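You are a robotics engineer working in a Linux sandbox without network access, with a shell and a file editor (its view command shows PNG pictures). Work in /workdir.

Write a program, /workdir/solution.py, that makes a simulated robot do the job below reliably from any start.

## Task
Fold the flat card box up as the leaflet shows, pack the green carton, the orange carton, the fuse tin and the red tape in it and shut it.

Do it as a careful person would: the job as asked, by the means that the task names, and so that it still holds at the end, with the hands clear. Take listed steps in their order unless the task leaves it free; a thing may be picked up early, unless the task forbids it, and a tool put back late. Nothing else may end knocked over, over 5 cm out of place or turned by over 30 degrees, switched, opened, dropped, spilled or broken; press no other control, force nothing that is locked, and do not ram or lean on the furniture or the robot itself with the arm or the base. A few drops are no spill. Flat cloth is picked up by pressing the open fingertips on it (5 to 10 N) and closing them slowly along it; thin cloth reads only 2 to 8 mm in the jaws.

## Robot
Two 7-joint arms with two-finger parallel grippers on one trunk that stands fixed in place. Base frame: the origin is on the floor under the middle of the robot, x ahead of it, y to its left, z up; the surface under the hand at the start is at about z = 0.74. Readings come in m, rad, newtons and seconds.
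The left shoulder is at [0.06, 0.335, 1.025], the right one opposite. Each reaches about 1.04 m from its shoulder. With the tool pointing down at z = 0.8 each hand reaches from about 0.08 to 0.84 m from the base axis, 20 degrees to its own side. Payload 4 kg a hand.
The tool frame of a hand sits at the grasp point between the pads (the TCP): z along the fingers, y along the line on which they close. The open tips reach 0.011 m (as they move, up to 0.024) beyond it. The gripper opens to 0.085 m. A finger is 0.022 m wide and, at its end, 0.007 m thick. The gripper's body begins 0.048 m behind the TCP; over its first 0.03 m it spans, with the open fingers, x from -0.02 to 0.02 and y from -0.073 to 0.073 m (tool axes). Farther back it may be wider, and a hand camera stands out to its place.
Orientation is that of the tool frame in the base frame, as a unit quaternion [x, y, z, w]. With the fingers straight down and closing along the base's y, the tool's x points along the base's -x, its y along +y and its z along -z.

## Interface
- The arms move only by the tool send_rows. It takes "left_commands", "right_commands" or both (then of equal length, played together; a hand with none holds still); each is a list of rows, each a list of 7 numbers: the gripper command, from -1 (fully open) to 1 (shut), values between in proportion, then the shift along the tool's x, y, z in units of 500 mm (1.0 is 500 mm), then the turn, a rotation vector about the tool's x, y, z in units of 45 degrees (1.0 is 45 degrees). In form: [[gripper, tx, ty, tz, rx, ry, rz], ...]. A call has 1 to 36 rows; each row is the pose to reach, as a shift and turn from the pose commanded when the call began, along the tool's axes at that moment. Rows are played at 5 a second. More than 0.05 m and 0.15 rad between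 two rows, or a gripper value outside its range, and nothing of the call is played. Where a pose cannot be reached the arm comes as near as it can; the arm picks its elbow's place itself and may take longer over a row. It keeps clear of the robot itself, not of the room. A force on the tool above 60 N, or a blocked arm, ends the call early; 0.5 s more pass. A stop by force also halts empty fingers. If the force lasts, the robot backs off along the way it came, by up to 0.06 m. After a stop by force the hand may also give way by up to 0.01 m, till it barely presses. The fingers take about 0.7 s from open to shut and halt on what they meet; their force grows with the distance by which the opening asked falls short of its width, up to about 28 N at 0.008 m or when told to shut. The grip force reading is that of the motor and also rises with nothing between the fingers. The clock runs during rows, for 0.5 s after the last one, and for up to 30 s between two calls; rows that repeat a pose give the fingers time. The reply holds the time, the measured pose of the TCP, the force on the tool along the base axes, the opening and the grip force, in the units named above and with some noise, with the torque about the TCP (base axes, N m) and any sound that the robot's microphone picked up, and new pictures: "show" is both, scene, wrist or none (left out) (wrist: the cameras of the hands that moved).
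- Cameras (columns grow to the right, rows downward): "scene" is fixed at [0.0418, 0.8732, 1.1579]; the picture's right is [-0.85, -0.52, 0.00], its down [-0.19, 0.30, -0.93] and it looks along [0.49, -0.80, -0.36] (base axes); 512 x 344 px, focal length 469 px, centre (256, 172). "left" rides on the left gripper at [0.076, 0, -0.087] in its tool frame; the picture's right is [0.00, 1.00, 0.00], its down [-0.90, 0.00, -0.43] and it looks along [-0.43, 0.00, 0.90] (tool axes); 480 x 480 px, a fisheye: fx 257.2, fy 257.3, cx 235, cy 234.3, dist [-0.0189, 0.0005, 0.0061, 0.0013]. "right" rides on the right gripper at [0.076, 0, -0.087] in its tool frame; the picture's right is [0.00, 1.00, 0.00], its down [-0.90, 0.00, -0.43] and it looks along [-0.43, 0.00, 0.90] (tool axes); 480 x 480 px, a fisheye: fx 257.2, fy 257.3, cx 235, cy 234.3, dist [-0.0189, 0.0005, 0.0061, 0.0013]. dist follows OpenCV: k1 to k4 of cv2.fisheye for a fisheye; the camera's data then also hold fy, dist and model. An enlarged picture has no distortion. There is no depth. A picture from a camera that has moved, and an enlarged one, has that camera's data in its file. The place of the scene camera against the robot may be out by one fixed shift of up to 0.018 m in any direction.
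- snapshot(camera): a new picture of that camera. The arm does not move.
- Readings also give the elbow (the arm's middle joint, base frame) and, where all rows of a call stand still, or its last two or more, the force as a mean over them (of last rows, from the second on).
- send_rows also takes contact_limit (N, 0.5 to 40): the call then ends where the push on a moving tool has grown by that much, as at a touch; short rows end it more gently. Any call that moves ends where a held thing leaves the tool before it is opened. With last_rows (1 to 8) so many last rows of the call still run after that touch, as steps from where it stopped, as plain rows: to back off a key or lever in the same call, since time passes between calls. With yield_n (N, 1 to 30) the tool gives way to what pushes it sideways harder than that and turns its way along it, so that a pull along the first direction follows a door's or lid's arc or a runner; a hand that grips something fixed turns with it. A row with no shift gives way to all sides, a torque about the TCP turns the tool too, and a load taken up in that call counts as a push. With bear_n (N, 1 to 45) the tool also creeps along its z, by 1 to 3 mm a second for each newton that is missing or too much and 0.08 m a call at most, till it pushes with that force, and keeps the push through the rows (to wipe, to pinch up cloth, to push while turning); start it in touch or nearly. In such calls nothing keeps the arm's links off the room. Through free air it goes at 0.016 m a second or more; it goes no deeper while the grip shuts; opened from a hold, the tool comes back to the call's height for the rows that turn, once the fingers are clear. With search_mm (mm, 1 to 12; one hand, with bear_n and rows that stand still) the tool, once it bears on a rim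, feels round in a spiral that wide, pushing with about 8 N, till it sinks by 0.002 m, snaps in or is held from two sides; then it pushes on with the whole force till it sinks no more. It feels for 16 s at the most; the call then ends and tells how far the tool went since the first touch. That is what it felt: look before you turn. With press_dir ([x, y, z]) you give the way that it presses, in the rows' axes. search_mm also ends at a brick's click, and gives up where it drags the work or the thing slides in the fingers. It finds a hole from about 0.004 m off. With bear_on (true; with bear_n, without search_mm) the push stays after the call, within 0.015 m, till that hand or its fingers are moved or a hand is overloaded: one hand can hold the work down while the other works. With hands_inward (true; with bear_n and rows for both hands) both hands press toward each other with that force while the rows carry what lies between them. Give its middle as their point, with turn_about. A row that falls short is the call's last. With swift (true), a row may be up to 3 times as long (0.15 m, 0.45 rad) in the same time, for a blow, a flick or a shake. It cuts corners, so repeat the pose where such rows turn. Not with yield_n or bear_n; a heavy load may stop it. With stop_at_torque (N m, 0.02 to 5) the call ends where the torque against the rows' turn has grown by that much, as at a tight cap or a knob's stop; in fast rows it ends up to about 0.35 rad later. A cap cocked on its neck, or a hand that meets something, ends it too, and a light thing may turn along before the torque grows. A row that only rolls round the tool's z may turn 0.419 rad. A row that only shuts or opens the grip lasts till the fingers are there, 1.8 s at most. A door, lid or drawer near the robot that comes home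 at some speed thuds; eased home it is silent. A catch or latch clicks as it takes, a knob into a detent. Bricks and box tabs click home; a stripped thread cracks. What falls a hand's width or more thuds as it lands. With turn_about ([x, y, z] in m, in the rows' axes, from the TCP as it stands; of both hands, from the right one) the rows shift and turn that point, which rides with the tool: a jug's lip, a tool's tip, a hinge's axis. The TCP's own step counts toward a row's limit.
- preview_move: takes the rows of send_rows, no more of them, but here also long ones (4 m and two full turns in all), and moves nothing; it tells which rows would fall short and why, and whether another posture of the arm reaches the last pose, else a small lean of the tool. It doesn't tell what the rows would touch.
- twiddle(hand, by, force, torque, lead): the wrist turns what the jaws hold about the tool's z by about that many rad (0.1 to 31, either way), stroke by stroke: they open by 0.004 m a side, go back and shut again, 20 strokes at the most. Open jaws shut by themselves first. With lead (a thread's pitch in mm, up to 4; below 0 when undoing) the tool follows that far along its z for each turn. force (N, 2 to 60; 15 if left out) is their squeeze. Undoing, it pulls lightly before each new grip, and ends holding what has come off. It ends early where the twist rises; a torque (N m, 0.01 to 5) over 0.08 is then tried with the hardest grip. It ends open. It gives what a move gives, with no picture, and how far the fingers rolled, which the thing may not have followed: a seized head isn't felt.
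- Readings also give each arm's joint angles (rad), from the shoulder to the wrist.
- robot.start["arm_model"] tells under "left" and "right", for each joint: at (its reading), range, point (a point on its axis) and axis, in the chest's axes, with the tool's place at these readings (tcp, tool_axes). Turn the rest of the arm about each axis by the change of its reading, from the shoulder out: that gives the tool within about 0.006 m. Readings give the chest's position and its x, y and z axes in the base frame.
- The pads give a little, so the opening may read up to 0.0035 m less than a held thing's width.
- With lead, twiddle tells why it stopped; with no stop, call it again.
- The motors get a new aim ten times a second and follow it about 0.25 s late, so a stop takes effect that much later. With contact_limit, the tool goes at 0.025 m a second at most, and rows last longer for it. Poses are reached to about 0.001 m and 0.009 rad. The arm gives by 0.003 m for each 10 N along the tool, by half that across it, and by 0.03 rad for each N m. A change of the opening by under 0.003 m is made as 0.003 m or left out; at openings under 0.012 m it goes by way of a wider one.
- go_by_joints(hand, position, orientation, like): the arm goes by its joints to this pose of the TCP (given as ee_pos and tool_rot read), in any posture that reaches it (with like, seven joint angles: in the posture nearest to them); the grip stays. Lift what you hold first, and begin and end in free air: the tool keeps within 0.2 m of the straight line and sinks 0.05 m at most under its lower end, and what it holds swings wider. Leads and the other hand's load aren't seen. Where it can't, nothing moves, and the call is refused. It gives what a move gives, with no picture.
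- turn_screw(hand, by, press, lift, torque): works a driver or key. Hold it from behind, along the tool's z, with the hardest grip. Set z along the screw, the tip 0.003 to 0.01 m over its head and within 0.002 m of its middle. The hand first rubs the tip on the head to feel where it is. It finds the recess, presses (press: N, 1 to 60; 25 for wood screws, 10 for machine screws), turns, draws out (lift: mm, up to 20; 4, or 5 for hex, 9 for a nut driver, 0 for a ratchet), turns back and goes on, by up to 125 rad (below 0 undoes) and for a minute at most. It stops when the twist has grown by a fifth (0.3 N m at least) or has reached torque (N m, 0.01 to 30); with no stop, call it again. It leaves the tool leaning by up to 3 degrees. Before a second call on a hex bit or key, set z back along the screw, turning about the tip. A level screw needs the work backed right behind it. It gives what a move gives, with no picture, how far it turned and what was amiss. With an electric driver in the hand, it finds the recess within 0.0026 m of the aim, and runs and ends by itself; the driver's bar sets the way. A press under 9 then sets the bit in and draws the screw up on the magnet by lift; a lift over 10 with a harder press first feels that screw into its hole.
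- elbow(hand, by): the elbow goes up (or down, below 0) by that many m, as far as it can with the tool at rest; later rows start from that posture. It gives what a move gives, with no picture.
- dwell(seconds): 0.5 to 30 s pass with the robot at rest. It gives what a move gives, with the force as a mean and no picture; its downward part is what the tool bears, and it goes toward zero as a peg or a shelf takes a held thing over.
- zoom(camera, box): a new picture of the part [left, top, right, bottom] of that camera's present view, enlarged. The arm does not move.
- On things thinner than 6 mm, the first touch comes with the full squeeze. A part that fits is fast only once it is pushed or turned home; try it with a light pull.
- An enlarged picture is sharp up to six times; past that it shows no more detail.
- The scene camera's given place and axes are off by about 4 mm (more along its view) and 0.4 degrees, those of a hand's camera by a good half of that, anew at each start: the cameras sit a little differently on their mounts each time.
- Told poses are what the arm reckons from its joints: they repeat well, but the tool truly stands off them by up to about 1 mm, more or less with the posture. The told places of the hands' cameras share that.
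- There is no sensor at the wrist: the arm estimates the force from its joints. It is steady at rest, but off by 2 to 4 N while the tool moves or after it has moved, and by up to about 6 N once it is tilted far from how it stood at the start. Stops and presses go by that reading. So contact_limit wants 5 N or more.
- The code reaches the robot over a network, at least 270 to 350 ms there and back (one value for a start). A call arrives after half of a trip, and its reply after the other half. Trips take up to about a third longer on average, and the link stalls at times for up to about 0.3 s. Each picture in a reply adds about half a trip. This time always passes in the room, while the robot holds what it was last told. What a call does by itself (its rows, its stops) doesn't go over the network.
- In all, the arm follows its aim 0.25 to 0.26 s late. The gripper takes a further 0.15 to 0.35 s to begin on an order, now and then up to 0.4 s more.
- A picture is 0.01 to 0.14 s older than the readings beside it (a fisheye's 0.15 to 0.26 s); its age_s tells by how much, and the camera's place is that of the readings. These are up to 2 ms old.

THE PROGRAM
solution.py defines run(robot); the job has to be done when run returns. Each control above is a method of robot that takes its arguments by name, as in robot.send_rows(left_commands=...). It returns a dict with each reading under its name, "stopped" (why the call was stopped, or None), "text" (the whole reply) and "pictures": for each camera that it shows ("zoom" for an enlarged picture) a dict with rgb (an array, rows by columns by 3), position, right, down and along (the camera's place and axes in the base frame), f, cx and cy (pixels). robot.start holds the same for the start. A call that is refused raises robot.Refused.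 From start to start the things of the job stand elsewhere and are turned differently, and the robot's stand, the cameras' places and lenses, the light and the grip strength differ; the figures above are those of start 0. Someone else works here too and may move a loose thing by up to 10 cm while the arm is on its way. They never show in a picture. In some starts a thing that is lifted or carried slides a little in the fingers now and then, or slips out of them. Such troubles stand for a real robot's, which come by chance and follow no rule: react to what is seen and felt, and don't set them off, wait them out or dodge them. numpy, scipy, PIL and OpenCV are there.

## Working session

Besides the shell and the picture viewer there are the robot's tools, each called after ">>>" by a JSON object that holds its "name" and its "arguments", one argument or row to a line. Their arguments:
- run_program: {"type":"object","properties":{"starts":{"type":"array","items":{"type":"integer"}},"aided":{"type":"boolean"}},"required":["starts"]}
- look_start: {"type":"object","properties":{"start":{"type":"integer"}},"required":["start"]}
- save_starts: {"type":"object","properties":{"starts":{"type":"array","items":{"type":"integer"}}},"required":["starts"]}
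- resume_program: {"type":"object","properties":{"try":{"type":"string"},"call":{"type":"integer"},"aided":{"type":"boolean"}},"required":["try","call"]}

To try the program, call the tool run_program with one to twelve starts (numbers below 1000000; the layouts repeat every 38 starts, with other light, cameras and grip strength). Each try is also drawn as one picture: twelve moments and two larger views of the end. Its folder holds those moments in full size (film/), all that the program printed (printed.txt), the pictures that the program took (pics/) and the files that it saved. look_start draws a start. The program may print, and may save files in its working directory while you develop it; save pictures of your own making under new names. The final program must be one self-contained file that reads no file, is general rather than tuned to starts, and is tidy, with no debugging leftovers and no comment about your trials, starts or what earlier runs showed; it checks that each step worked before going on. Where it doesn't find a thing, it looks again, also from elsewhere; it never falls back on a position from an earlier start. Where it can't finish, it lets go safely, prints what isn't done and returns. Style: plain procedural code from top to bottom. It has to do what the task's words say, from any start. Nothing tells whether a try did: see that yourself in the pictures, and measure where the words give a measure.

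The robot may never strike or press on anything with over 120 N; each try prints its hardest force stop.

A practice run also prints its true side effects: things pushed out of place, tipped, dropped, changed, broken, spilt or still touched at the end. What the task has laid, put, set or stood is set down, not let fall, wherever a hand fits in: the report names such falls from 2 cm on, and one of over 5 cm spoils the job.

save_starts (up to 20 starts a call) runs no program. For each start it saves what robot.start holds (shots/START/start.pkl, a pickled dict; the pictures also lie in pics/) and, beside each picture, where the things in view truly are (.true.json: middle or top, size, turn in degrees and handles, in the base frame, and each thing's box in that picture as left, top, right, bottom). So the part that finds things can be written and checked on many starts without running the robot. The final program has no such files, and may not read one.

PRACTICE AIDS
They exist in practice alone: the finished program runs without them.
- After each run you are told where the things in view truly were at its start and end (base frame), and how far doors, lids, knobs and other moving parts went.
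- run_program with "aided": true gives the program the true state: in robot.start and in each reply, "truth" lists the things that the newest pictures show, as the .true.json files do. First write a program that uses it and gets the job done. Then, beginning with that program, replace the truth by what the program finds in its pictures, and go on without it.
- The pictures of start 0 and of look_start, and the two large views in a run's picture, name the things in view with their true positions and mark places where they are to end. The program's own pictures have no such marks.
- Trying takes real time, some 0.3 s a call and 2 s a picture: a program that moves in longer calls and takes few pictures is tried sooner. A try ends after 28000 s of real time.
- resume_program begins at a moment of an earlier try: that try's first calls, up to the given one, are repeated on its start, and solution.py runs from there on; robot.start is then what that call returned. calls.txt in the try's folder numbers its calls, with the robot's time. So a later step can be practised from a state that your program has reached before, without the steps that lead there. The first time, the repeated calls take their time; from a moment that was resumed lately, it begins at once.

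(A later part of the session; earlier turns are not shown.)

```bash
cd /workdir && sed -n 420,900p solution.py
```

```text
    colour = look(foot + top - outward * 0.005)[..., 3] - np.maximum(look(outline + outward * 2 * gap)[..., 3], 0)
    edges = (edge(foot + top) + edge(outline)) / 2
    return edges.mean(axis=1) - 0.5 * edges.std(axis=1) + 0.25 * colour.mean(axis=1)


def match_good(view, name, size):
    """Where a picture shows one of the goods best. The best places are scattered anew, ever more finely."""
    height, colour, random = size[2], tint(view, name), np.random.default_rng(0)
    image = np.dstack([np.log(view.rgb), colour])
    xs, ys = np.arange(0.24, 0.72, 0.005), np.arange(-0.3, 0.3, 0.005) + min(view.position[1], 0.02)
    likely = cv2.blur(plan_view(colour + 1, view, xs, ys, TABLE + 0.007 + height), (6, 6))
    i, j = np.nonzero(likely >= min(0.6, likely.max()))
    places = np.column_stack([xs[i], ys[j], np.full(len(i), TABLE + 0.007), random.uniform(0, 180, len(i))])
    for spread in np.geomspace(0.007, 0.0008, 12):
        scores = likeness(view, image, name, size, places, max(spread, 0.0015))
        kept = places[np.argsort(-scores)[:int(spread * 8000)]]
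        places = np.repeat(kept, 600 // len(kept), axis=0)
        change = random.normal(size=places.shape) * spread * (0.5, 0.5, 1, 700 + 4e5 * spread)
        change[:, 2] = np.clip(places[:, 2] + change[:, 2], TABLE, TABLE + 0.012) - places[:, 2]
        sight = (places[:, :2] - view.position[:2]) / (places[:, 2:3] + height - view.position[2])
        change[:, :2] += sight * change[:, 2:3]
        places = np.vstack([kept, places + change])
    return SimpleNamespace(score=scores.max(), foot=kept[0, :3], yaw=kept[0, 3], size=size)


def spot_good(view, name):
    """The best match for one of the goods; a carton that matches poorly may have fallen on its side."""
    length, width, height = GOODS[name]['size']
    matches = [match_good(view, name, (length, width, height))]
    if 'carton' in name and matches[0].score < 0.75:
        matches.append(match_good(view, name, (length, height, width)))
    return max(matches, key=lambda good: good.score)


def spot_goods(view):
    """The goods that a picture shows. Where two seem to lie in one place, the better match has it."""
    seen = {}
    for name, good in sorted(((name, spot_good(view, name)) for name in GOODS), key=lambda item: -item[1].score):
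        if good.score > FAINT and all(np.linalg.norm(good.foot - taken.foot) > 0.03 for taken in seen.values()):
            seen[name] = good
    return seen


# ---------------------------------------------------------------- motion

def measured(hand):
    return np.array(S.reply[hand + '_ee_pos']), Rotation.from_quat(S.reply[hand + '_tool_rot']).as_matrix()


def other(hand):
    return HANDS[hand == 'left']


def lean(toward, angle, camera_way):
    """Tool axes with the fingers down, the wrist leant toward a level direction and the camera on one side."""
    z = -rising(unit(toward), 90 - angle)
    x = unit(camera_way - z * (camera_way @ z))
    return np.column_stack([x, np.cross(z, x), z])


def jaw_way(axes, toward):
    """The line on which the jaws close, pointing roughly this way."""
    return axes[:, 1] * np.sign(axes[:, 1] @ toward)


def pose(point, axes, opening=0., squeeze=False):
    """The hand's aim (TCP, axes, grip) that has the middle between the fingertips at a point."""
    beyond = np.sqrt(0.0575 ** 2 - (opening / 2 - 0.0055) ** 2) - 0.0332
    return point - axes[:, 2] * beyond, axes, 1. if squeeze else 1 - 2 * opening / STROKE


def shifted(aim, by):
    return (aim[0] + by, *aim[1:])


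def within_reach(hand, point, axes):
    """These tool axes, leant toward or away from the shoulder as far as it takes to reach a point."""
    for _ in range(25):
        span = point - axes[:, 2] * WRIST - SHOULDER[hand]
        too_far = np.linalg.norm(span) - np.clip(np.linalg.norm(span), *REACH)
        axes = turn(np.cross(span, UP), np.sign(too_far)) @ axes
    return axes


def blend(a, b, share):
    swing = Rotation.from_matrix(a[1].T @ b[1]).as_rotvec()
    return a[0] + (b[0] - a[0]) * share, a[1] @ Rotation.from_rotvec(swing * share).as_matrix(), b[2]


def row_for(start, aim):
    swing = Rotation.from_matrix(start[1].T @ aim[1]).as_rotvec()
    return [float(v) for v in (aim[2], *(aim[0] - start[0]) @ start[1] / 0.5, *swing / (np.pi / 4))]


def move_hands(paths, step=0.04, swing=0.13, rest=0, carrying=False, **options):
    """Moves hands through lists of aims of equal length. Tells whether a touch ended the move."""
    rows, S.last_hand = [{hand: S.aim[hand] for hand in paths}], list(paths)[-1]
    for aims in zip(*paths.values()):
        start, aims = rows[-1], dict(zip(paths, aims))
        count = max(max(np.linalg.norm(aim[0] - start[hand][0]) / step,
                        Rotation.from_matrix(start[hand][1].T @ aim[1]).magnitude() / swing)
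                    for hand, aim in aims.items())
        rows += [{hand: blend(start[hand], aim, share) for hand, aim in aims.items()}
                 for share in np.linspace(0, 1, int(count) + 2)[1:]]
    rows = rows[1:] + rows[-1:] * rest
    while rows:
        commands = {hand + '_commands': [row_for(S.aim[hand], row[hand]) for row in rows[:36]] for hand in paths}
        S.reply = S.robot.send_rows(**commands, **options)
        stopped, text = S.reply['stopped'] or '', S.reply['text']
        at_row = re.search(r'row (\d+)', stopped)
        played = min(int(at_row.group(1)) if at_row else 36, len(rows))
        S.aim.update(rows[played - 1])
        rows, S.clicked = rows[played:], S.clicked or 'click' in text
        shortfalls = [float(gap) for gap in re.findall(r'short by ([\d.]+) m', text)]
        if stopped or shortfalls or 'bear_n' in options:
            for hand in paths:
                settle(hand)
        require(max(shortfalls, default=0) < 0.015, 'a pose is out of reach')
        if 'left the tool' in stopped:
            if carrying:
                raise Failed('the thing slipped out of the fingers')
        elif stopped:
            if 'contact_limit' in options:
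                return True
            raise Failed(stopped)
    return False


def move(hand, *aims, **options):
    return move_hands({hand: aims}, **options)


def press(hand, newtons, rows, aside=0., **options):
    """Presses straight down from where the hand is."""
    aim = shifted(S.aim[hand], aside)
    move(hand, aim, rest=rows, bear_n=newtons, press_dir=list(-UP @ aim[1]), **options)


def settle(hand):
    """In free air: takes the hand's measured pose as the one that its next rows start from."""
    S.aim[hand] = (*measured(hand), S.aim[hand][2])


def rise(hand, height, **options):
    gap = TABLE + height - S.aim[hand][0][2]
    if gap > 0.003:
        move(hand, shifted(S.aim[hand], UP * gap), rest=1, **options)
        settle(hand)


def heading(way):
    return np.degrees(np.arctan2(way[1], way[0]))


def roll_to(hand, aim):
    """The turn about the vertical that brings a hand to an aim and leaves its last joint far from its stops."""
    def twist(point, axes, grip):
        return heading(axes[:, 0]) - heading(point - axes[:, 2] * WRIST - SHOULDER[hand])

    joint = -OWN_SIDE[hand][1] * np.degrees(S.reply[hand + '_joint angles'][6])
    turns = np.round((joint + twist(*aim) - twist(*S.aim[hand])) / 360)
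    return heading(aim[1][:, 0]) - heading(S.aim[hand][1][:, 0]) - 360 * turns


def lid_gape():
    return 180 - S.box['back wall'] - S.box['lid']


def travel(goals, height=0.13, **options):
    """Takes hands up, then across to above their goals, rolling the way that their wrists allow."""
    paths = {}
    if S.box and 20 < lid_gape() < 120:
        height = max(height, OVER_LID)
    for hand, (point, axes, grip) in goals.items():
        rise(hand, height, **options)
        roll = roll_to(hand, (point, axes, grip))
        above = np.array([*point[:2], max(point[2], TABLE + height)])
        ways = [(blend(S.aim[hand], (above, turn(UP, -roll) @ axes, grip), share), share)
                for share in (0.25, 0.5, 0.75, 1)]
        paths[hand] = [(aim[0], turn(UP, roll * share) @ aim[1], grip) for aim, share in ways]
    move_hands(paths, rest=1, **options)
    for hand in goals:
        settle(hand)


def set_jaws(hand, opening):
    move(hand, (*S.aim[hand][:2], 1 - 2 * opening / STROKE), rest=4)


def tuck_elbow():
    """Swings the right elbow inward, since the room's wall is close on that side. The hand must be in free air."""
    joints = S.reply['right_joint angles']
    if joints[2] < 0.3:
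        try:
            S.reply = S.robot.go_by_joints(
                hand='right', position=S.reply['right_ee_pos'], orientation=S.reply['right_tool_rot'],
                like=[1., 0.6, 0.9, 1.5, -0.4, 1.3, joints[6]])
        except S.robot.Refused:
            S.reply = S.robot.elbow(hand='right', by=0.2)
        settle('right')


def overhead(hand, spot, roll=None):
    """The aim from which a hand's camera looks down on the table under a spot."""
    way = OWN_SIDE[hand] if roll is None else level(roll)
    point = spot - way * 0.035
    return pose(point, within_reach(hand, point, lean(way, 0, way)), STROKE)


def parked(hand, y):
    """Where a hand waits while the other works at this y."""
    y = max(y + OWN_SIDE[hand][1] * 0.33, min(-0.3, y - 0.27))
    return pose(np.array([0.45, y, TABLE + 0.24]), lean(OWN_SIDE[hand], 5, OWN_SIDE[hand]), STROKE)


def hover(hand, spot, roll=None, height=0.13):
    """Takes a hand's camera over a spot; the other hand goes out of the way."""
    y = S.box['y'] if S.box else spot[1]
    travel({other(hand): parked(other(hand), y), hand: overhead(hand, spot, roll)}, height)
    tuck_elbow()


# ---------------------------------------------------------------- looking

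def take_view(hand):
    return make_view(hand, S.robot.snapshot(camera=hand)['pictures'][hand])


def find_blank(views):
    """Whether these pictures show the flat blank anywhere on the table."""
    box = refine(search({**FLAT, 'x': 0.5, 'y': 0.08, 'yaw': 0}, views, 0.26), views)
    found = max(support(box, view) for view in views) > 0.5
    S.box = box if found else None
    return found


def calibrate():
    """Looks at the blank with each camera turned four ways, to learn how the cameras sit on their mounts."""
    views = []
    for hand, y, order in (('left', max(S.box['y'], 0), 1), ('right', min(S.box['y'], 0.1), -1)):
        for roll, height in ((270, 0.2), (330, 0.12), (390, 0.2), (450, 0.12))[::order]:
            hover(hand, np.array([np.clip(S.box['x'], 0.42, 0.54), y, TABLE + height]), roll, 0.1)
            views.append(take_view(hand))
    S.box = refine(S.box, views, calibrate=True)
    return min(support(S.box, view) for view in views) > 0.6


def survey():
    """Finds the blank and the goods."""
    for spot in (None, (0.48, 0.1), (0.45, 0.25), (0.5, -0.05)):
        S.box, S.mount_error = None, {hand: np.zeros(6) for hand in HANDS}
        if spot:
            hover('left', np.array([*spot, TABLE + 0.27]))
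        views = [take_view('left')] if spot else [make_view(hand, S.robot.start['pictures'][hand]) for hand in HANDS]
        if find_blank(views) and calibrate():
            break
    else:
        raise Failed('the flat box is not to be seen')
    note_goods(make_view('right', S.robot.start['pictures']['right']))
    for name in GOODS:
        if name not in S.goods:
            find_good(name)
    S.goods_edge = max(good.foot[1] for good in S.goods.values()) + 0.07


def look_at_box(hand, panels=()):
    """Finds the box in a new picture, and how these panels are folded. Gives the picture, or None if it fails."""
    view = take_view(hand)
    box, sure = fit_box(S.box, view, panels)
    if sure < 0.7:
        moved, sure_moved = fit_box(search(S.box, [view], 0.2), view, panels)
        if sure_moved > max(sure + 0.1, 0.55):
            box, sure = moved, sure_moved
    if sure < 0.45:
        return None
    S.box = {**box, 'yaw': (box['yaw'] + 180) % 360 - 180}
    return view


def box_stayed(hand):
    """Takes a last look before a hand goes down, and tells whether the box is still where it was."""
    before = S.box
    require(look_at_box(hand), 'the box is not where it was')
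    gap = np.hypot(S.box['x'] - before['x'], S.box['y'] - before['y']) + abs(S.box['yaw'] - before['yaw']) / 600
    if gap < 0.01:
        S.box = {**before, 'x': (before['x'] + S.box['x']) / 2, 'y': (before['y'] + S.box['y']) / 2}
    return gap < 0.01


def inspect(hand, panels=(), y=0., height=0.13):
    """Looks at the box from above; from higher up and with the other camera if need be."""
    for hand, height in ((hand, height), (hand, 0.25), (other(hand), 0.25)):
        hover(hand, box_point(0, y, height + 0.02), height=min(height, 0.2))
        view = look_at_box(hand, panels)
        if view:
            return view
    raise Failed('the box is not to be seen')


def note_goods(view):
    """Notes the goods that a picture shows and gives their names. Faint ones count only where last seen."""
    seen = {name: good for name, good in spot_goods(view).items() if good.score > CLEAR
            or name in S.goods and np.linalg.norm((good.foot - S.goods[name].foot)[:2]) < 0.015}
    S.goods.update(seen)
    return set(seen)


def find_good(name):
    """Looks for one of the goods from place after place until it shows clearly, and notes the best match."""
    y, matches = min(S.box['y'], 0.1), []
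    for x, y, roll in ((0.45, y - 0.22, 360), (0.52, y - 0.03, 270), (0.4, -0.3, 420), (0.56, -0.25, 300),
                       (0.38, y, 330), (0.58, y, 390)):
        hover('right', np.array([x, y, TABLE + 0.2]), roll)
        matches += [good for key, good in spot_goods(take_view('right')).items() if key == name]
        if matches and matches[-1].score > CLEAR:
            break
    require(matches, f'the {name} is not to be seen')
    S.goods[name] = max(matches, key=lambda good: good.score)


# ---------------------------------------------------------------- folding

def hold_down(holder, x, y, against=(0, 0)):
    """One hand presses the blank onto the table, braced against the push that the other will give."""
    side = OWN_SIDE[holder]
    axes, spot = lean(side, 25, side), box_point(x, y, CARD)
    waiting = pose(spot - side * 0.17 + UP * 0.13, lean(side, -5, -side), STROKE)
    travel({holder: pose(spot + UP * 0.11, axes), other(holder): waiting})
    require(box_stayed(holder), 'the box has moved')
    move(holder, pose(box_point(x, y, CARD + 0.006), axes))
    press(holder, 27, 7, bear_on=True)
    strain = (np.array(S.reply[holder + '_ft_force']) - 3 * box_way(*against)) * (1, 1, 0)
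    press(holder, 27, 3, strain * 0.0006, bear_on=True)


def pry_up(hand, hinge, way, length, camera_way, effort):
    """Bends a flat panel up by pushing on its edge with the pad of one open finger."""
    axes = lean(way, 5, camera_way)
    pad = jaw_way(axes, way) * STROKE / 2

    def at(out, up):
        return pose(hinge + way * out + UP * up - pad, axes, STROKE)

    def pad_place():
        point, now = measured(hand)
        return point + jaw_way(now, way) * STROKE / 2 + now[:, 2] * 0.011 - hinge

    travel({hand: at(length + 0.009, 0.08)})
    move(hand, at(length + 0.009, 0.006), rest=1)
    move(hand, at(length + 0.009, -0.003), step=0.002, contact_limit=6)
    table = np.clip(pad_place()[2] - 0.0005, -0.002, 0.0003) - 0.0004 * effort
    move(hand, at(length - 0.007, table), step=0.003, rest=3)
    bite = 0.0085 + 0.002 * effort
    radius = pad_place() @ way - bite
    move(hand, *(at(radius * cos(a), table + (radius + 0.55 * bite) * sin(a)) for a in np.linspace(0, 55, 10)),
         step=0.004, rest=1)
    move(hand, at((length + 0.004) * cos(55), (length + 0.002) * sin(55)), at(length + 0.012, length * 0.9),
         step=0.006)
    move(hand, at(length + 0.012, 0.05), rest=1)


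def fold_over(hand, hinge, way, length, camera_way, tilt, top, newtons):
    """Gets the shut fingers under a raised panel and folds it past where it is to stay, as card springs back."""
    outside = hinge + way * (length + 0.012)
    axes = within_reach(hand, outside + way * 0.007, lean(way, tilt, camera_way))
    back = jaw_way(axes, way)

    def at(point):
        return pose(point + back * 0.0065, axes)

    def on(angle):
        along, normal = rising(way, angle), rising(way, angle - 90)
        point = hinge + (UP + normal) * CARD / 2 + along * length
        point += np.interp(angle, (110, 150), (0.011, 0.005)) * (axes[:, 2] if normal @ axes[:, 2] > 0 else -along)
        point += normal * 0.013 * max(0, -back @ normal)
        return at(np.array([*point[:2], max(point[2], TABLE + 0.005)]))

    move(hand, at(outside + UP * 0.06), rest=3)
    move(hand, at(outside + UP * 0.005), rest=1)
    move(hand, *map(on, np.linspace(18, top, 18)), step=0.01)
    if newtons:
        press(hand, newtons, 20)
        S.aim[hand] = shifted(S.aim[hand], -UP * newtons * 0.0004)
    else:
        # The fingers may have stuck high on the edge; a second sweep, begun clear of it, reaches the full angle.
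        move(hand, *map(on, (*np.linspace(top, 25, 8), *np.linspace(25, top, 14))), step=0.01, rest=1)
    free = 0.55 * top - 8
    move(hand, *map(on, np.linspace(top, free, 6)), shifted(on(free), UP * 0.04), step=0.015)


def fold_panel(worker, name, along, tilt, top, newtons, effort):
    """Folds up a panel that lies at the rim of the blank, working `along` its crease from the box's middle."""
    _, (x, y), crease, outline = PANELS[name]
    length = max(np.dot(outline, (x, y))) - crease
    mine = OWN_SIDE[worker][1]
    if x:
        hold_down(other(worker), -0.02 * x, along - 0.045 * mine, (-x, 0))
        hinge, camera_way = box_point(x * crease, along), box_way(0, mine)
    else:
        hold_down(other(worker), 0, crease - 0.1, (0, -y))
        hinge, camera_way = box_point(along, y * crease), box_way(1, 0)
    if S.box[name] < 30:
        pry_up(worker, hinge, box_way(x, y), length, camera_way, effort + 1)
    fold_over(worker, hinge, box_way(x, y), length, camera_way, tilt, top, newtons)


def side_worker():
    """The hand that can best work on a side wall, as the blank lies."""
    return 'left' if S.box['yaw'] < 8 else 'right'


def fold_side(side, effort):
    """Leaflet step 2: a side wall up."""
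    worker = side_worker()
    fold_panel(worker, side + ' side', 0.025 * OWN_SIDE[worker][1], 10, 155, 24 + 6 * effort, effort)


def side_stands(side):
    inspect(side_worker(), [side + ' side'])
    return S.box[side + ' side'] > 82


def slide_box(hand, grasp, camera_way, route):
    """Pinches a standing wall at a point of the box frame and slides the box through places (x, y, yaw)."""
    def at(height, opening):
        return pose(box_point(*grasp, height), lean(box_way(*camera_way), 0, box_way(*camera_way)), opening)

    travel({hand: at(0.1, 0.04), other(hand): parked(other(hand), S.box['y'])})
    require(box_stayed(hand), 'the box has moved')
    move(hand, at(0.07, 0.04), rest=1)
    require(not move(hand, at(0.018, 0.04), step=0.01, contact_limit=10), 'the fingers met the wall from above')
    move(hand, at(0.018, 0), rest=4)
    require(S.reply[hand + '_width'] > 0.0005, 'the fingers missed the wall')
    path, here = [], np.array([S.box[key] for key in ('x', 'y', 'yaw')])
    for place in route:
        for x, y, yaw in np.linspace(here, place, 2 + int(abs(place[2] - here[2]) / 5))[1:]:
            S.box.update(x=x, y=y, yaw=yaw)
            path.append(at(0.019, 0))
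        here = place
    move(hand, *path, at(0.018, 0), step=0.015, swing=0.06, rest=1)
    set_jaws(hand, 0.04)
    inspect(hand)


def place_box():
    """Once a wall stands to hold it by, keeps the box where both hands reach it, its front toward the goods.

    With its front wall up it goes nearer to the goods, which makes room for the work on its lid.
    """
    def is_there():
        return np.hypot(S.box['x'] - WORK_X, S.box['y'] - y) < 0.02 and abs(S.box['yaw']) < 6

    standing = [side for side in SIDES if S.box[side + ' side'] > 75]
    front_up = S.box['front wall'] > 80
    y = max(S.goods_edge + 0.135, 0.04) if front_up else np.clip(S.goods_edge + 0.215, 0.09, 0.15)
    if not standing or lid_gape() < 65 or is_there():
        return
    if front_up:
        slide_box('right', (0, -0.0785), (1, 0), [(WORK_X, y, 0)])
    else:
        hand, turning = side_worker(), (min(S.box['x'] - 0.02, WORK_X), max(y, S.box['y'] - 0.04))
        slide_box(hand, (SIDES[standing[0]] * 0.0965, 0), (0, OWN_SIDE[hand][1]),
                  [(*turning, S.box['yaw']), (*turning, 0), (WORK_X, y, 0)])
    require(is_there(), 'the box is not where the hands can work on it')


def push_ear(hand, side, end, top):
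    """Sweeps the shut fingers round a corner of the box, folding the ear there in.

    Only the fingertips touch at the end, low down, so that the side wall is not bent outward.
    """
    x, y, ear = SIDES[side], ENDS[end], S.box[f'{side} {end} ear']
    first = ear - 30 if ear > 60 else -70
    outside = within_reach(hand, box_point(x * 0.15, y * 0.11), lean(box_way(0, y), 5, box_way(0, y)))

    def on(angle):
        share = np.clip((angle - 60) / 80, 0, 1)
        axes = blend((0, outside), (0, lean(box_way(-3 * x, y), 15, box_way(0, y)), 0), share)[1]
        normal = box_way(x * cos(angle), y * sin(angle))
        clearance = abs(normal @ axes[:, 0]) * 0.011 + abs(normal @ axes[:, 1]) * (0.01 - 0.003 * share) + CARD / 2
        touch = box_point(x * (0.0965 - 0.036 * sin(angle)), y * (0.0785 + 0.036 * cos(angle)), 0.009)
```

```bash
cd /workdir && sed -n 900,1361p solution.py
```

```text
        touch = box_point(x * (0.0965 - 0.036 * sin(angle)), y * (0.0785 + 0.036 * cos(angle)), 0.009)
        return pose(touch + normal * clearance, axes)

    travel({hand: on(first)}, 0.11)
    move(hand, on(first))
    move(hand, *map(on, np.linspace(first, top, 22)), step=0.012, rest=1)
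    move(hand, *map(on, np.linspace(top, 70, 6)), shifted(on(70), UP * 0.06), step=0.02)


def fold_ears(end, top, enough, effort):
    """Leaflet step 3: the two ears at one end in, pushed to `top` so that they stay at `enough` degrees."""
    worker = 'left' if end == 'back' else 'right'
    hold_down(other(worker), 0, -0.028 * ENDS[end])
    for side in ('right', 'left'):
        if not effort or S.box[f'{side} {end} ear'] < enough + 3:
            push_ear(worker, side, end, top + 5 * effort)


def ears_in(end, top, enough):
    ears = [f'{side} {end} ear' for side in SIDES]
    inspect('left' if end == 'back' else 'right', ears)
    return min(S.box[ear] for ear in ears) >= enough


def crease_front(effort):
    """Rolls the inner wall over with the shut fingers, so that it keeps a bend at the top of the front wall."""
    hold_down('left', 0, 0.025, (0, 0.7))
    out, across = box_way(0, -1), box_way(1, 0)
    hinge = box_point(0, -0.0815)

    def at(point, tilt):
        axes = lean(out, tilt, across)
        return pose(np.array([*point[:2], max(point[2], TABLE + 0.006)]) + jaw_way(axes, out) * 0.0065, axes)

    def on(wall, roll, radius):
        return (hinge + UP * CARD / 2 + rising(out, wall) * 0.045 + rising(out, wall + max(roll - 20, 0)) * 0.006
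                + rising(out, wall + roll) * radius + rising(out, wall + roll - 90) * CARD / 2)

    if S.box['wall top'] < 20:
        pry_up('right', box_point(0, -0.1295), out, 0.0483, across, effort)
    move('right', at(hinge + out * 0.11 + UP * 0.06, 20), rest=3)
    move('right', at(hinge + out * 0.11, 20), rest=1)
    move('right', *(at(on(8 * t, 15 + 60 * t, 0.044) - rising(out, 70) * 0.009, 20) for t in np.linspace(0, 1, 8)),
         step=0.01)
    move('right', *(at(on(8, 80 + 55 * t, 0.031), 20 - 15 * t) for t in np.linspace(0, 1, 9)), step=0.006, rest=1)
    move('right', at(on(8, 100, 0.031), 10), at(on(8, 60, 0.033), 20), at(hinge + out * 0.085 + UP * 0.06, 20),
         step=0.012)


def front_creased():
    inspect('right', ['front wall'], -0.04)
    return S.box['wall top'] > 48


def jaws_at(inward, height, tilt, opening, squeeze=False):
    """The right hand astride the front wall, with the tip of its outer pad at this place from the wall's crease."""
    axes = lean(box_way(0, -1), tilt, box_way(1, 0))
    point = box_point(0, inward - 0.0815, height) + jaw_way(axes, box_way(0, 1)) * opening / 2
    return pose(point, axes, opening, squeeze)


def astride(height, tilt, opening, squeeze=False):
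    """As jaws_at, with the outer pad against the standing front wall."""
    return jaws_at(-CARD / 2 - (0.047 - height) * sin(-tilt), height, tilt, opening, squeeze)


def roll_front():
    """Raises the front wall with one finger while the other folds the inner wall down inside it.

    The wall is raised twice: first by its top corner, so that the fingertip then gets under its face.
    """
    def raising(angle, radius):
        return jaws_at(-radius * cos(angle), radius * sin(angle), 25 + angle / 3.6, STROKE)

    def following(angle, sink=0.):
        inward = 0.006 + 0.036 * sin(angle) + CARD / 2 * (1 + cos(angle))
        inner = 0.0463 - 0.036 * cos(angle) + CARD / 2 * sin(angle)
        outer = min(0.031, inner)
        return jaws_at(-CARD / 2, outer - sink, np.degrees(np.arctan2(inner - outer, inward)),
                       np.hypot(inward, inner - outer))

    rise('right', 0.12)
    move('right', jaws_at(-0.085, 0.1, 25, STROKE), rest=3)
    settle('right')
    require(not move('right', jaws_at(-0.08, 0.035, 25, STROKE), jaws_at(-0.065, 0.007, 25, STROKE), step=0.01,
                     contact_limit=12), 'the inner wall is in the way')
    move('right', jaws_at(-0.048, 0.005, 25, STROKE), *(raising(a, 0.04) for a in np.linspace(20, 90, 8)), step=0.006)
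    move('right', *(raising(a, 0.058) for a in (75, 55, 35, 15)), step=0.012, rest=1)
    move('right', *(raising(a, 0.031) for a in np.linspace(30, 90, 7)), step=0.006, rest=1)
    move('right', *(jaws_at(0, 0.031, 50, opening) for opening in np.linspace(STROKE, 0.05, 5)), rest=2)
    move('right', *map(following, np.linspace(125, 90, 6)))
    move('right', *(following(a, (90 - a) / 7000) for a in np.linspace(90, 55, 8)), rest=1)
    move('right', *(astride(0.022 - 0.014 * t, -7 * t, 0.038 - 0.008 * t) for t in np.linspace(0, 1, 8)), rest=1)
    move('right', astride(0.014, -7, 0.027, True), rest=4)


def pinch_front(effort):
    """Pinches the doubled wall and rocks it, which draws the inner wall's tabs into their slots."""
    for tilt, opening in ((0, 0.009), (-6, 0.011), (-14 - 2 * effort, 0.015)):
        move('right', astride(0.014, tilt, opening, True), swing=0.03, rest=2)
    move('right', astride(0.014, 0, 0.009, True), swing=0.05)
    require(S.reply['right_width'] < 0.014, 'the inner wall did not go down')
    set_jaws('right', 0.03)


def seat_front():
    """Presses the top of the rolled front wall down, which drives the tabs home."""
    axes = lean(box_way(0, -1), 0, box_way(1, 0))
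    rise('right', 0.11)
    move('right', pose(box_point(0, -0.0765, 0.08), axes), rest=3)
    move('right', pose(box_point(0, -0.0765, 0.054), axes))
    press('right', 22, 10)


def lock_front(effort):
    """Leaflet steps 4 and 5: the front wall up, rolled over the ears, and its tabs into the slots."""
    hold_down('left', 0, 0.025, (0, 0.7))
    if front_stands():
        move('right', jaws_at(-0.012, 0.09, 0, 0.036), rest=3)
        require(not move('right', jaws_at(-0.012, 0.014, 0, 0.036), step=0.01, contact_limit=10),
                'the fingers met the front wall from above')
    else:
        S.clicked = False
        roll_front()
    pinch_front(effort)
    seat_front()


def front_stands():
    return abs(S.box['front wall'] - 90) < 8 and S.box['wall top'] + S.box['inner wall'] > 170


def front_locked():
    inspect('right', ['front wall'])
    locked = front_stands() and S.clicked
    if locked:
        S.box.update(LOCKED)
    return locked


def fold_wing(side, effort):
    """Leaflet step 7: a wing of the lid in."""
    fold_panel('left', side + ' lid wing', 0.215, 10, 160, 15 + 6 * effort, effort)


def wing_in(side):
    inspect('left', [side + ' lid wing'], 0.2)
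    return S.box[side + ' lid wing'] > 88


def fold_flap(effort):
    """Leaflet step 7: the lid's flap, creased only lightly so that its spring will hold the lid shut."""
    fold_panel('left', 'lid flap', 0, 20, 103, 0, effort)


def flap_creased():
    inspect('left', ['lid flap'], 0.2)
    return S.box['lid flap'] > 44


def behind_lid(wall, lid, tilt, depth):
    """The left fingertips on the outside of the lid, `depth` from its front crease."""
    back = box_way(0, 1)
    axes, normal = lean(back, tilt, back), rising(back, wall + lid - 90)
    point = (box_point(0, 0.0815, CARD / 2) + rising(back, wall) * 0.0445 + rising(back, wall + lid) * 0.152
             - rising(back, max(wall + lid, 90 - tilt)) * depth)
    point += normal * (CARD / 2 + 0.022 * max(0, -axes[:, 0] @ normal))
    return pose(point + axes[:, 0] * 0.011, axes)


def get_behind_lid(aim):
    outside = shifted(aim, box_way(0, 0.05))
    travel({'left': outside}, 0.2)
    move('left', outside, aim)


def raise_back(effort):
    """Leaflet step 6: the back wall up. The lid is lifted by a wing, so that the fingers get under it."""
    hold_down('right', 0, -0.03)
    across, back, hinge = box_way(1, 0), box_way(0, 1), box_point(0, 0.0815, CARD / 2)

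    def on_wing(angle, opening, clear=0.):
        slant, swing = turn(back, S.box['left lid wing'] - 90), turn(across, angle)
        axes = slant @ lean(back, 25, back)
        point = back * 0.14 - across * 0.0925 + slant @ UP * 0.014 - axes[:, 2] * clear
        return pose(hinge + swing @ point, swing @ axes, opening)

    if S.box['back wall'] < 12:
        travel({'left': on_wing(0, 0.035, 0.06)})
        move('left', on_wing(0, 0.035, 0.05), on_wing(0, 0.035))
        move('left', on_wing(0, 0), rest=4)
        move('left', *(on_wing(a, 0) for a in (*np.linspace(0, 50, 10), 40, 30, 22)), step=0.015)
        move('left', on_wing(22, 0.035), rest=3)
        move('left', on_wing(22, 0.035, 0.06))
    get_behind_lid(behind_lid(12, 0, 45, 0.025))
    move('left', *(behind_lid(a, 0, 45, 0.045 - (a - 20) / 3500) for a in np.linspace(20, 93, 22)), step=0.012, rest=1)
    move('left', *(behind_lid(a, 0, 45, 0.025) for a in np.linspace(90, 30, 8)), step=0.03)
    move('left', shifted(S.aim['left'], back * 0.05))


def back_raised():
    inspect('right', ['back wall'], 0.05, 0.2)
    return S.box['back wall'] > 24


# ---------------------------------------------------------------- packing

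def best_grip(name):
    """The hand's roll and the width across which to take one of the goods, and the room beside it for a finger."""
    good, (length, width, _) = S.goods[name], GOODS[name]['size']
    walls = [box_point(*(sign * np.array(point))) for sign in (-1, 1) for share in np.linspace(-1, 1, 25)
             for point in ((0.0965, 0.08 * share), (0.0965 * share, 0.08))]
    others = [near.foot + rim(key, near.size, [near.yaw])[0][0] for key, near in S.goods.items() if key != name]
    around = np.vstack([walls, *others])
    if 'carton' in name:
        ways = [(good.yaw, width), (good.yaw + 90, length)]
    else:
        ways = [(roll, width) for roll in sorted(range(-75, 105, 15), key=abs)]
    grips = []
    for roll, across in ways:
        x, y, _ = abs((around - good.foot) @ turn(UP, roll)).T
        grips.append(((roll - 280) % 180 + 280, across, min(y[x < 0.016] - across / 2, default=1)))
    return max(grips, key=lambda grip: min(grip[2], 0.026))


def lower(aim, by):
    """Feels the right hand's way down to an aim and a little farther. Tells how high above the aim it touched."""
    move('right', shifted(aim, UP * by), step=0.015, rest=1, carrying=S.held is not None)
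    move('right', shifted(aim, -UP * 0.012), step=0.004, contact_limit=6, carrying=S.held is not None)
    return measured('right')[0][2] - aim[0][2]


def take(name):
    """Grips one of the goods, lightly. Tells the width in the jaws and whether it is held end to end."""
    for _ in range(4):
        if name not in S.goods:
            find_good(name)
        foot, (roll, across, room) = S.goods[name].foot, best_grip(name)
        opening = across + np.clip(room - 0.01, 0.006, min(0.022, STROKE - across))
        axes = within_reach('right', foot, lean(level(roll), 0, level(roll)))
        travel({'right': pose(foot + UP * 0.075, axes, opening)}, 0.09)
        move('right', pose(foot + UP * 0.075, axes, opening), rest=1)
        tuck_elbow()
        if name not in note_goods(take_view('right')):
            del S.goods[name]
        elif np.linalg.norm((S.goods[name].foot - foot)[:2]) < 0.012 and best_grip(name)[2] < room + 0.004:
            break
    else:
        raise Failed(f'the {name} does not stay in sight')
    good = S.goods.pop(name)
    if 'carton' in name:
        axes = turn(UP, (good.yaw - roll + 45) % 90 - 45) @ axes
    foot = np.array([*good.foot[:2], min(good.foot[2], TABLE + 0.008)])
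    touch = lower(pose(foot, axes, opening), 0.045)
    require(touch + foot[2] < TABLE + 0.018, f'a finger came down on top of something at the {name}')
    length, width, height = GOODS[name]['size']
    for width in (across, height) if 'carton' in name and across == width else (across,):
        grasp = pose(foot + UP * (touch + 0.004), axes, width - SQUEEZE)
        move('right', (*grasp[:2], S.aim['right'][2]), grasp, rest=5)
        if abs(S.reply['right_width'] - width) < 0.6 * SQUEEZE:
            S.held = grasp
            return width, 'carton' in name and across == length
    raise Failed(f'the fingers missed the {name}')


def still_held():
    return S.reply['right_width'] > (1 - S.held[2]) * STROKE / 2 + 0.35 * SQUEEZE


def carry_to(aim):
    travel({'right': aim}, 0.085, carrying=True, step=0.03, swing=0.1)
    require(still_held(), 'the thing slipped out of the fingers')


def release():
    opening, S.held = S.reply['right_width'] + 0.009, None
    set_jaws('right', opening)
    rise('right', 0.09)


def pack(name, effort):
    """Takes one of the goods from where it lies and sets it down at its place in the box."""
    def place():
        way = box_way(0, 1) if end_on or 'carton' not in name else box_way(1, 0)
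        return pose(box_point(*GOODS[name]['place'], CARD + 0.004), lean(way, 0, way), width - SQUEEZE)

    width, end_on = take(name)
    carry_to(place())
    require(box_stayed('right'), 'the box has moved')
    require(lower(place(), 0.03) < 0.014, f'something is in the way of the {name}')
    release()


def is_in_box(name):
    """Whether one of the goods was last seen at its place, clear of the lid's flap and wings."""
    if name not in S.goods:
        return False
    good = S.goods[name]
    middle = ((good.foot - box_point(0, 0)) @ turn(UP, S.box['yaw']))[:2]
    x, y, _ = rim(name, good.size, [good.yaw - S.box['yaw']])[0][0].T
    return (np.linalg.norm(middle - GOODS[name]['place']) < 0.016
            and max(abs(x + middle[0])) < 0.087 and max(abs(y + middle[1])) < 0.066)


def packed(name):
    note_goods(inspect('right'))
    if name not in S.goods:
        find_good(name)
    return is_in_box(name)


# ---------------------------------------------------------------- shutting

def on_flap(gape, flap, push):
    """The right fingertips on the outside of the flap of a lid that is `gape` degrees from shut."""
    back = box_way(0, 1)
    axes = lean(-back, 25, box_way(1, 0))
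    point = (box_point(0, 0.0815, 0.0459) + rising(back, 180 - gape) * 0.152 + rising(back, 180 - gape + flap) * 0.018
             + rising(back, 90 - gape + flap) * (CARD / 2 - push))
    return pose(point - jaw_way(axes, back) * 0.0065, axes)


def swing_lid():
    """The left hand swings the lid over, while the right keeps the box from sliding.

    A lid that is already bent is pushed next to its crease, or its wings would meet the ears.
    """
    def pushing(wall, lid):
        return behind_lid(wall, lid, 45 - lid / 9, 0.075 - 0.015 * (wall - 35) / 55 - 0.012 * lid / 90)

    back, now = box_way(0, 1), 180 - lid_gape()
    stop = pose(box_point(0, -0.089, 0.02), lean(-back, 35, box_way(1, 0)))
    travel({'right': shifted(stop, -back * 0.01)})
    move('right', shifted(stop, UP * 0.045 - back * 0.01), rest=1)
    require(not move('right', shifted(stop, -back * 0.01), step=0.01, contact_limit=10), 'the box is in the way')
    move('right', stop)
    if now < 60:
        get_behind_lid(behind_lid(now - 10, 0, 45, 0.025))
        move('left', *(pushing(a, 0) for a in np.linspace(35, 90, 10) if a > now - 20), step=0.025)
        move('left', *(pushing(90, a) for a in np.linspace(0, 55, 10)), step=0.012)
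    else:
        get_behind_lid(behind_lid(35, 45, 45, 0.127))
        move('left', *(behind_lid(a, 54, 45 - (a - 35) / 3, 0.127) for a in np.linspace(35, 92, 8)), step=0.008)
        move('left', behind_lid(90, 68, 22, 0.122), pushing(90, 68), step=0.008)
    move('right', shifted(stop, UP * 0.02 - back * 0.02), shifted(stop, UP * 0.04 - back * 0.06),
         shifted(stop, UP * 0.1 - back * 0.06))
    move('left', pushing(90, 68), step=0.01, rest=1)


def tuck_flap(gape, flap):
    """Folds the flap in from this angle and draws it down inside the front wall."""
    move('right', *(on_flap(gape, flap + (103 - flap) * t, 0.001 + 0.01 * t) for t in np.linspace(0, 1, 8)),
         step=0.006, rest=1)
    move('right', *(on_flap(a, 103, 0.011) for a in np.linspace(gape, 8, 8)), step=0.006, rest=1)
    move('right', on_flap(9, 103, -0.012), step=0.006)


def shut_lid(effort):
    """Leaflet step 8: the right hand tucks the flap in and pushes the lid down; the left backs the back wall."""
    back, gape, flap = box_way(0, 1), lid_gape(), 80
    backing = pose(box_point(0, 0.093, 0.034), lean(back, 25, back))
    shut = pose(box_point(0, -0.055, 0.0495 - 0.001 * effort), lean(-back, 10, box_way(1, 0)))
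    if gape > 20:
        swing_lid()
        gape, flap = 20, 56
        move('right', on_flap(22, 50, -0.03), on_flap(22, 50, 0), on_flap(21, flap, 0.001), step=0.015, rest=1)
        move('left', shifted(S.aim['left'], UP * 0.03 + back * 0.02))
    else:
        ready = on_flap(max(gape, 9), flap, -0.02)
        travel({'left': shifted(backing, back * 0.03), 'right': ready})
        move('right', ready)
    move('left', shifted(backing, back * 0.03 + UP * 0.06), shifted(backing, back * 0.03))
    move('left', backing, step=0.01)
    if gape > 8:
        tuck_flap(gape, flap)
    move('right', shifted(shut, UP * 0.05 - back * 0.035), shifted(shut, UP * 0.045))
    require(not move('right', shut, step=0.008, rest=2, contact_limit=14), 'the lid does not go down')
    move('left', shifted(backing, back * 0.03))


def lid_shut():
    """Looks from above, then from the front, where even a small gape shows."""
    S.box.update(SHUT)
    inspect('right', ['back wall'], 0, 0.22)
    if lid_gape() < 20:
        inspect('right', ['back wall'], -0.15, 0.09)
    return lid_gape() < 3


# ---------------------------------------------------------------- the job

def let_go():
    """After a failure: puts back what is still held, frees the fingers and lifts both hands."""
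    for hand in (S.last_hand, other(S.last_hand)):
        try:
            settle(hand)
            if hand == 'right' and S.held and still_held():
                carry_to(S.held)
                lower(S.held, 0.03)
                release()
            elif S.reply[hand + '_width'] > 0.0005:
                set_jaws(hand, min(S.reply[hand + '_width'] + 0.015, STROKE))
            rise(hand, 0.16, step=0.02)
        except Failed as failure:
            settle(hand)
            if hand == 'right' and 'blocked' in str(failure):
                tuck_elbow()
    S.held = None


def do(act, done, *what):
    """Tries a step, harder each time, until a look at the work shows it done."""
    effort, trouble = 0, 'it did not stay'
    for _ in range(8):
        try:
            place_box()
            act(*what, effort)
            effort = min(effort + 1, 2)
        except Failed as failure:
            trouble = failure
            let_go()
        if done(*what):
            return
    raise Failed(f'{act.__name__.replace("_", " ")} failed: {trouble}')


def fold_box():
    for side in ('left', 'right') if box_point(-0.15, 0)[0] > 0.3 else ('right', 'left'):
        do(fold_side, side_stands, side)
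    do(fold_ears, ears_in, 'back', 165, 72)
    do(fold_ears, ears_in, 'front', 165, 76)
    do(crease_front, front_creased)
    do(lock_front, front_locked)
    do(fold_ears, ears_in, 'back', 180, 88)
    for side in SIDES:
        do(fold_wing, wing_in, side)
    do(fold_flap, flap_creased)
    do(raise_back, back_raised)


def pack_goods():
    for name in [*GOODS, *GOODS]:
        if not is_in_box(name):
            do(pack, packed, name)
    require(all(map(is_in_box, GOODS)), 'not all of the goods lie in the box')


def run(robot):
    S.robot, S.reply, S.box, S.held, S.clicked, S.last_hand = robot, robot.start, None, None, False, 'right'
    S.aim, S.goods = {hand: (*measured(hand), -1.) for hand in HANDS}, {}
    undone = ['folding the box', 'packing the goods', 'shutting the lid']
    try:
        survey()
        fold_box()
        undone.pop(0)
        pack_goods()
        undone.pop(0)
        do(shut_lid, lid_shut)
        print('The box is folded, packed and shut.')
    except (Failed, robot.Refused) as trouble:
        let_go()
        print(f'Not done: {", ".join(undone)} ({trouble}).')
```

```bash
cd /workdir; ls runs | tail -8; ls runs/088* | head -30
```

```text
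088_start6474
088_start6551
088_start6629
088_start6706
088_start6785
088_start6863
088_start6940
089_start6162
runs/088_start6084:
calls.txt
film
film.png
pics
printed.txt
solution.py

runs/088_start6162:
calls.txt
film
film.png
pics
printed.txt
solution.py

runs/088_start6239:
calls.txt
film
film.png
pics
printed.txt
solution.py

runs/088_start6317:
calls.txt
film
film.png
pics
printed.txt
```

```bash
cd /workdir && for d in runs/088_*; do cmp -s solution.py $d/solution.py && echo "$d same: $(tail -1 $d/printed.txt)"; done; echo; ls runs/089*; head -5 runs/089*/calls.txt; tail -5 runs/089*/printed.txt; echo; ls pics | head -40; ls start0/pics; ls runs | head -12; grep -il zoom runs/00*/calls.txt; ls runs/001*/pics | head -30
```

```text
runs/088_start6084 same: The box is folded, packed and shut.
runs/088_start6162 same: The box is folded, packed and shut.
runs/088_start6239 same: The box is folded, packed and shut.
runs/088_start6317 same: The box is folded, packed and shut.
runs/088_start6396 same: The box is folded, packed and shut.
runs/088_start6474 same: The box is folded, packed and shut.
runs/088_start6551 same: The box is folded, packed and shut.
runs/088_start6629 same: The box is folded, packed and shut.
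runs/088_start6706 same: The box is folded, packed and shut.
runs/088_start6785 same: The box is folded, packed and shut.
runs/088_start6863 same: The box is folded, packed and shut.
runs/088_start6940 same: The box is folded, packed and shut.

calls.txt
film
film.png
log.txt
pics
printed.txt
solution.py
1 5.3 s send_rows
2 5.6 s snapshot
3 9.2 s send_rows
4 9.5 s snapshot
5 13.1 s send_rows
resume IW=88 LS=89 LBE=96 LLW=73 RS=89 RBE=94
0.526 0.106 -3.0
left [-110.  211.   30.] [-2.1, 2.3, 0.2]
right [  3. 174.   8.] [0.7, 0.3, 2.3]


000_left.json
000_left.png
000_right.json
000_right.png
000_scene.json
000_scene.png
003_start0
004_start0
005_start0
006_start8
007_start8
008_start8
009_start8
010_start8
011_start8
012_start8
013_start8
014_start8
runs/003_start0/calls.txt
runs/004_start0/calls.txt
runs/005_start0/calls.txt
runs/006_start8/calls.txt
runs/007_start8/calls.txt
runs/008_start8/calls.txt
runs/009_start8/calls.txtls: cannot access 'runs/001*/pics': No such file or directory
```

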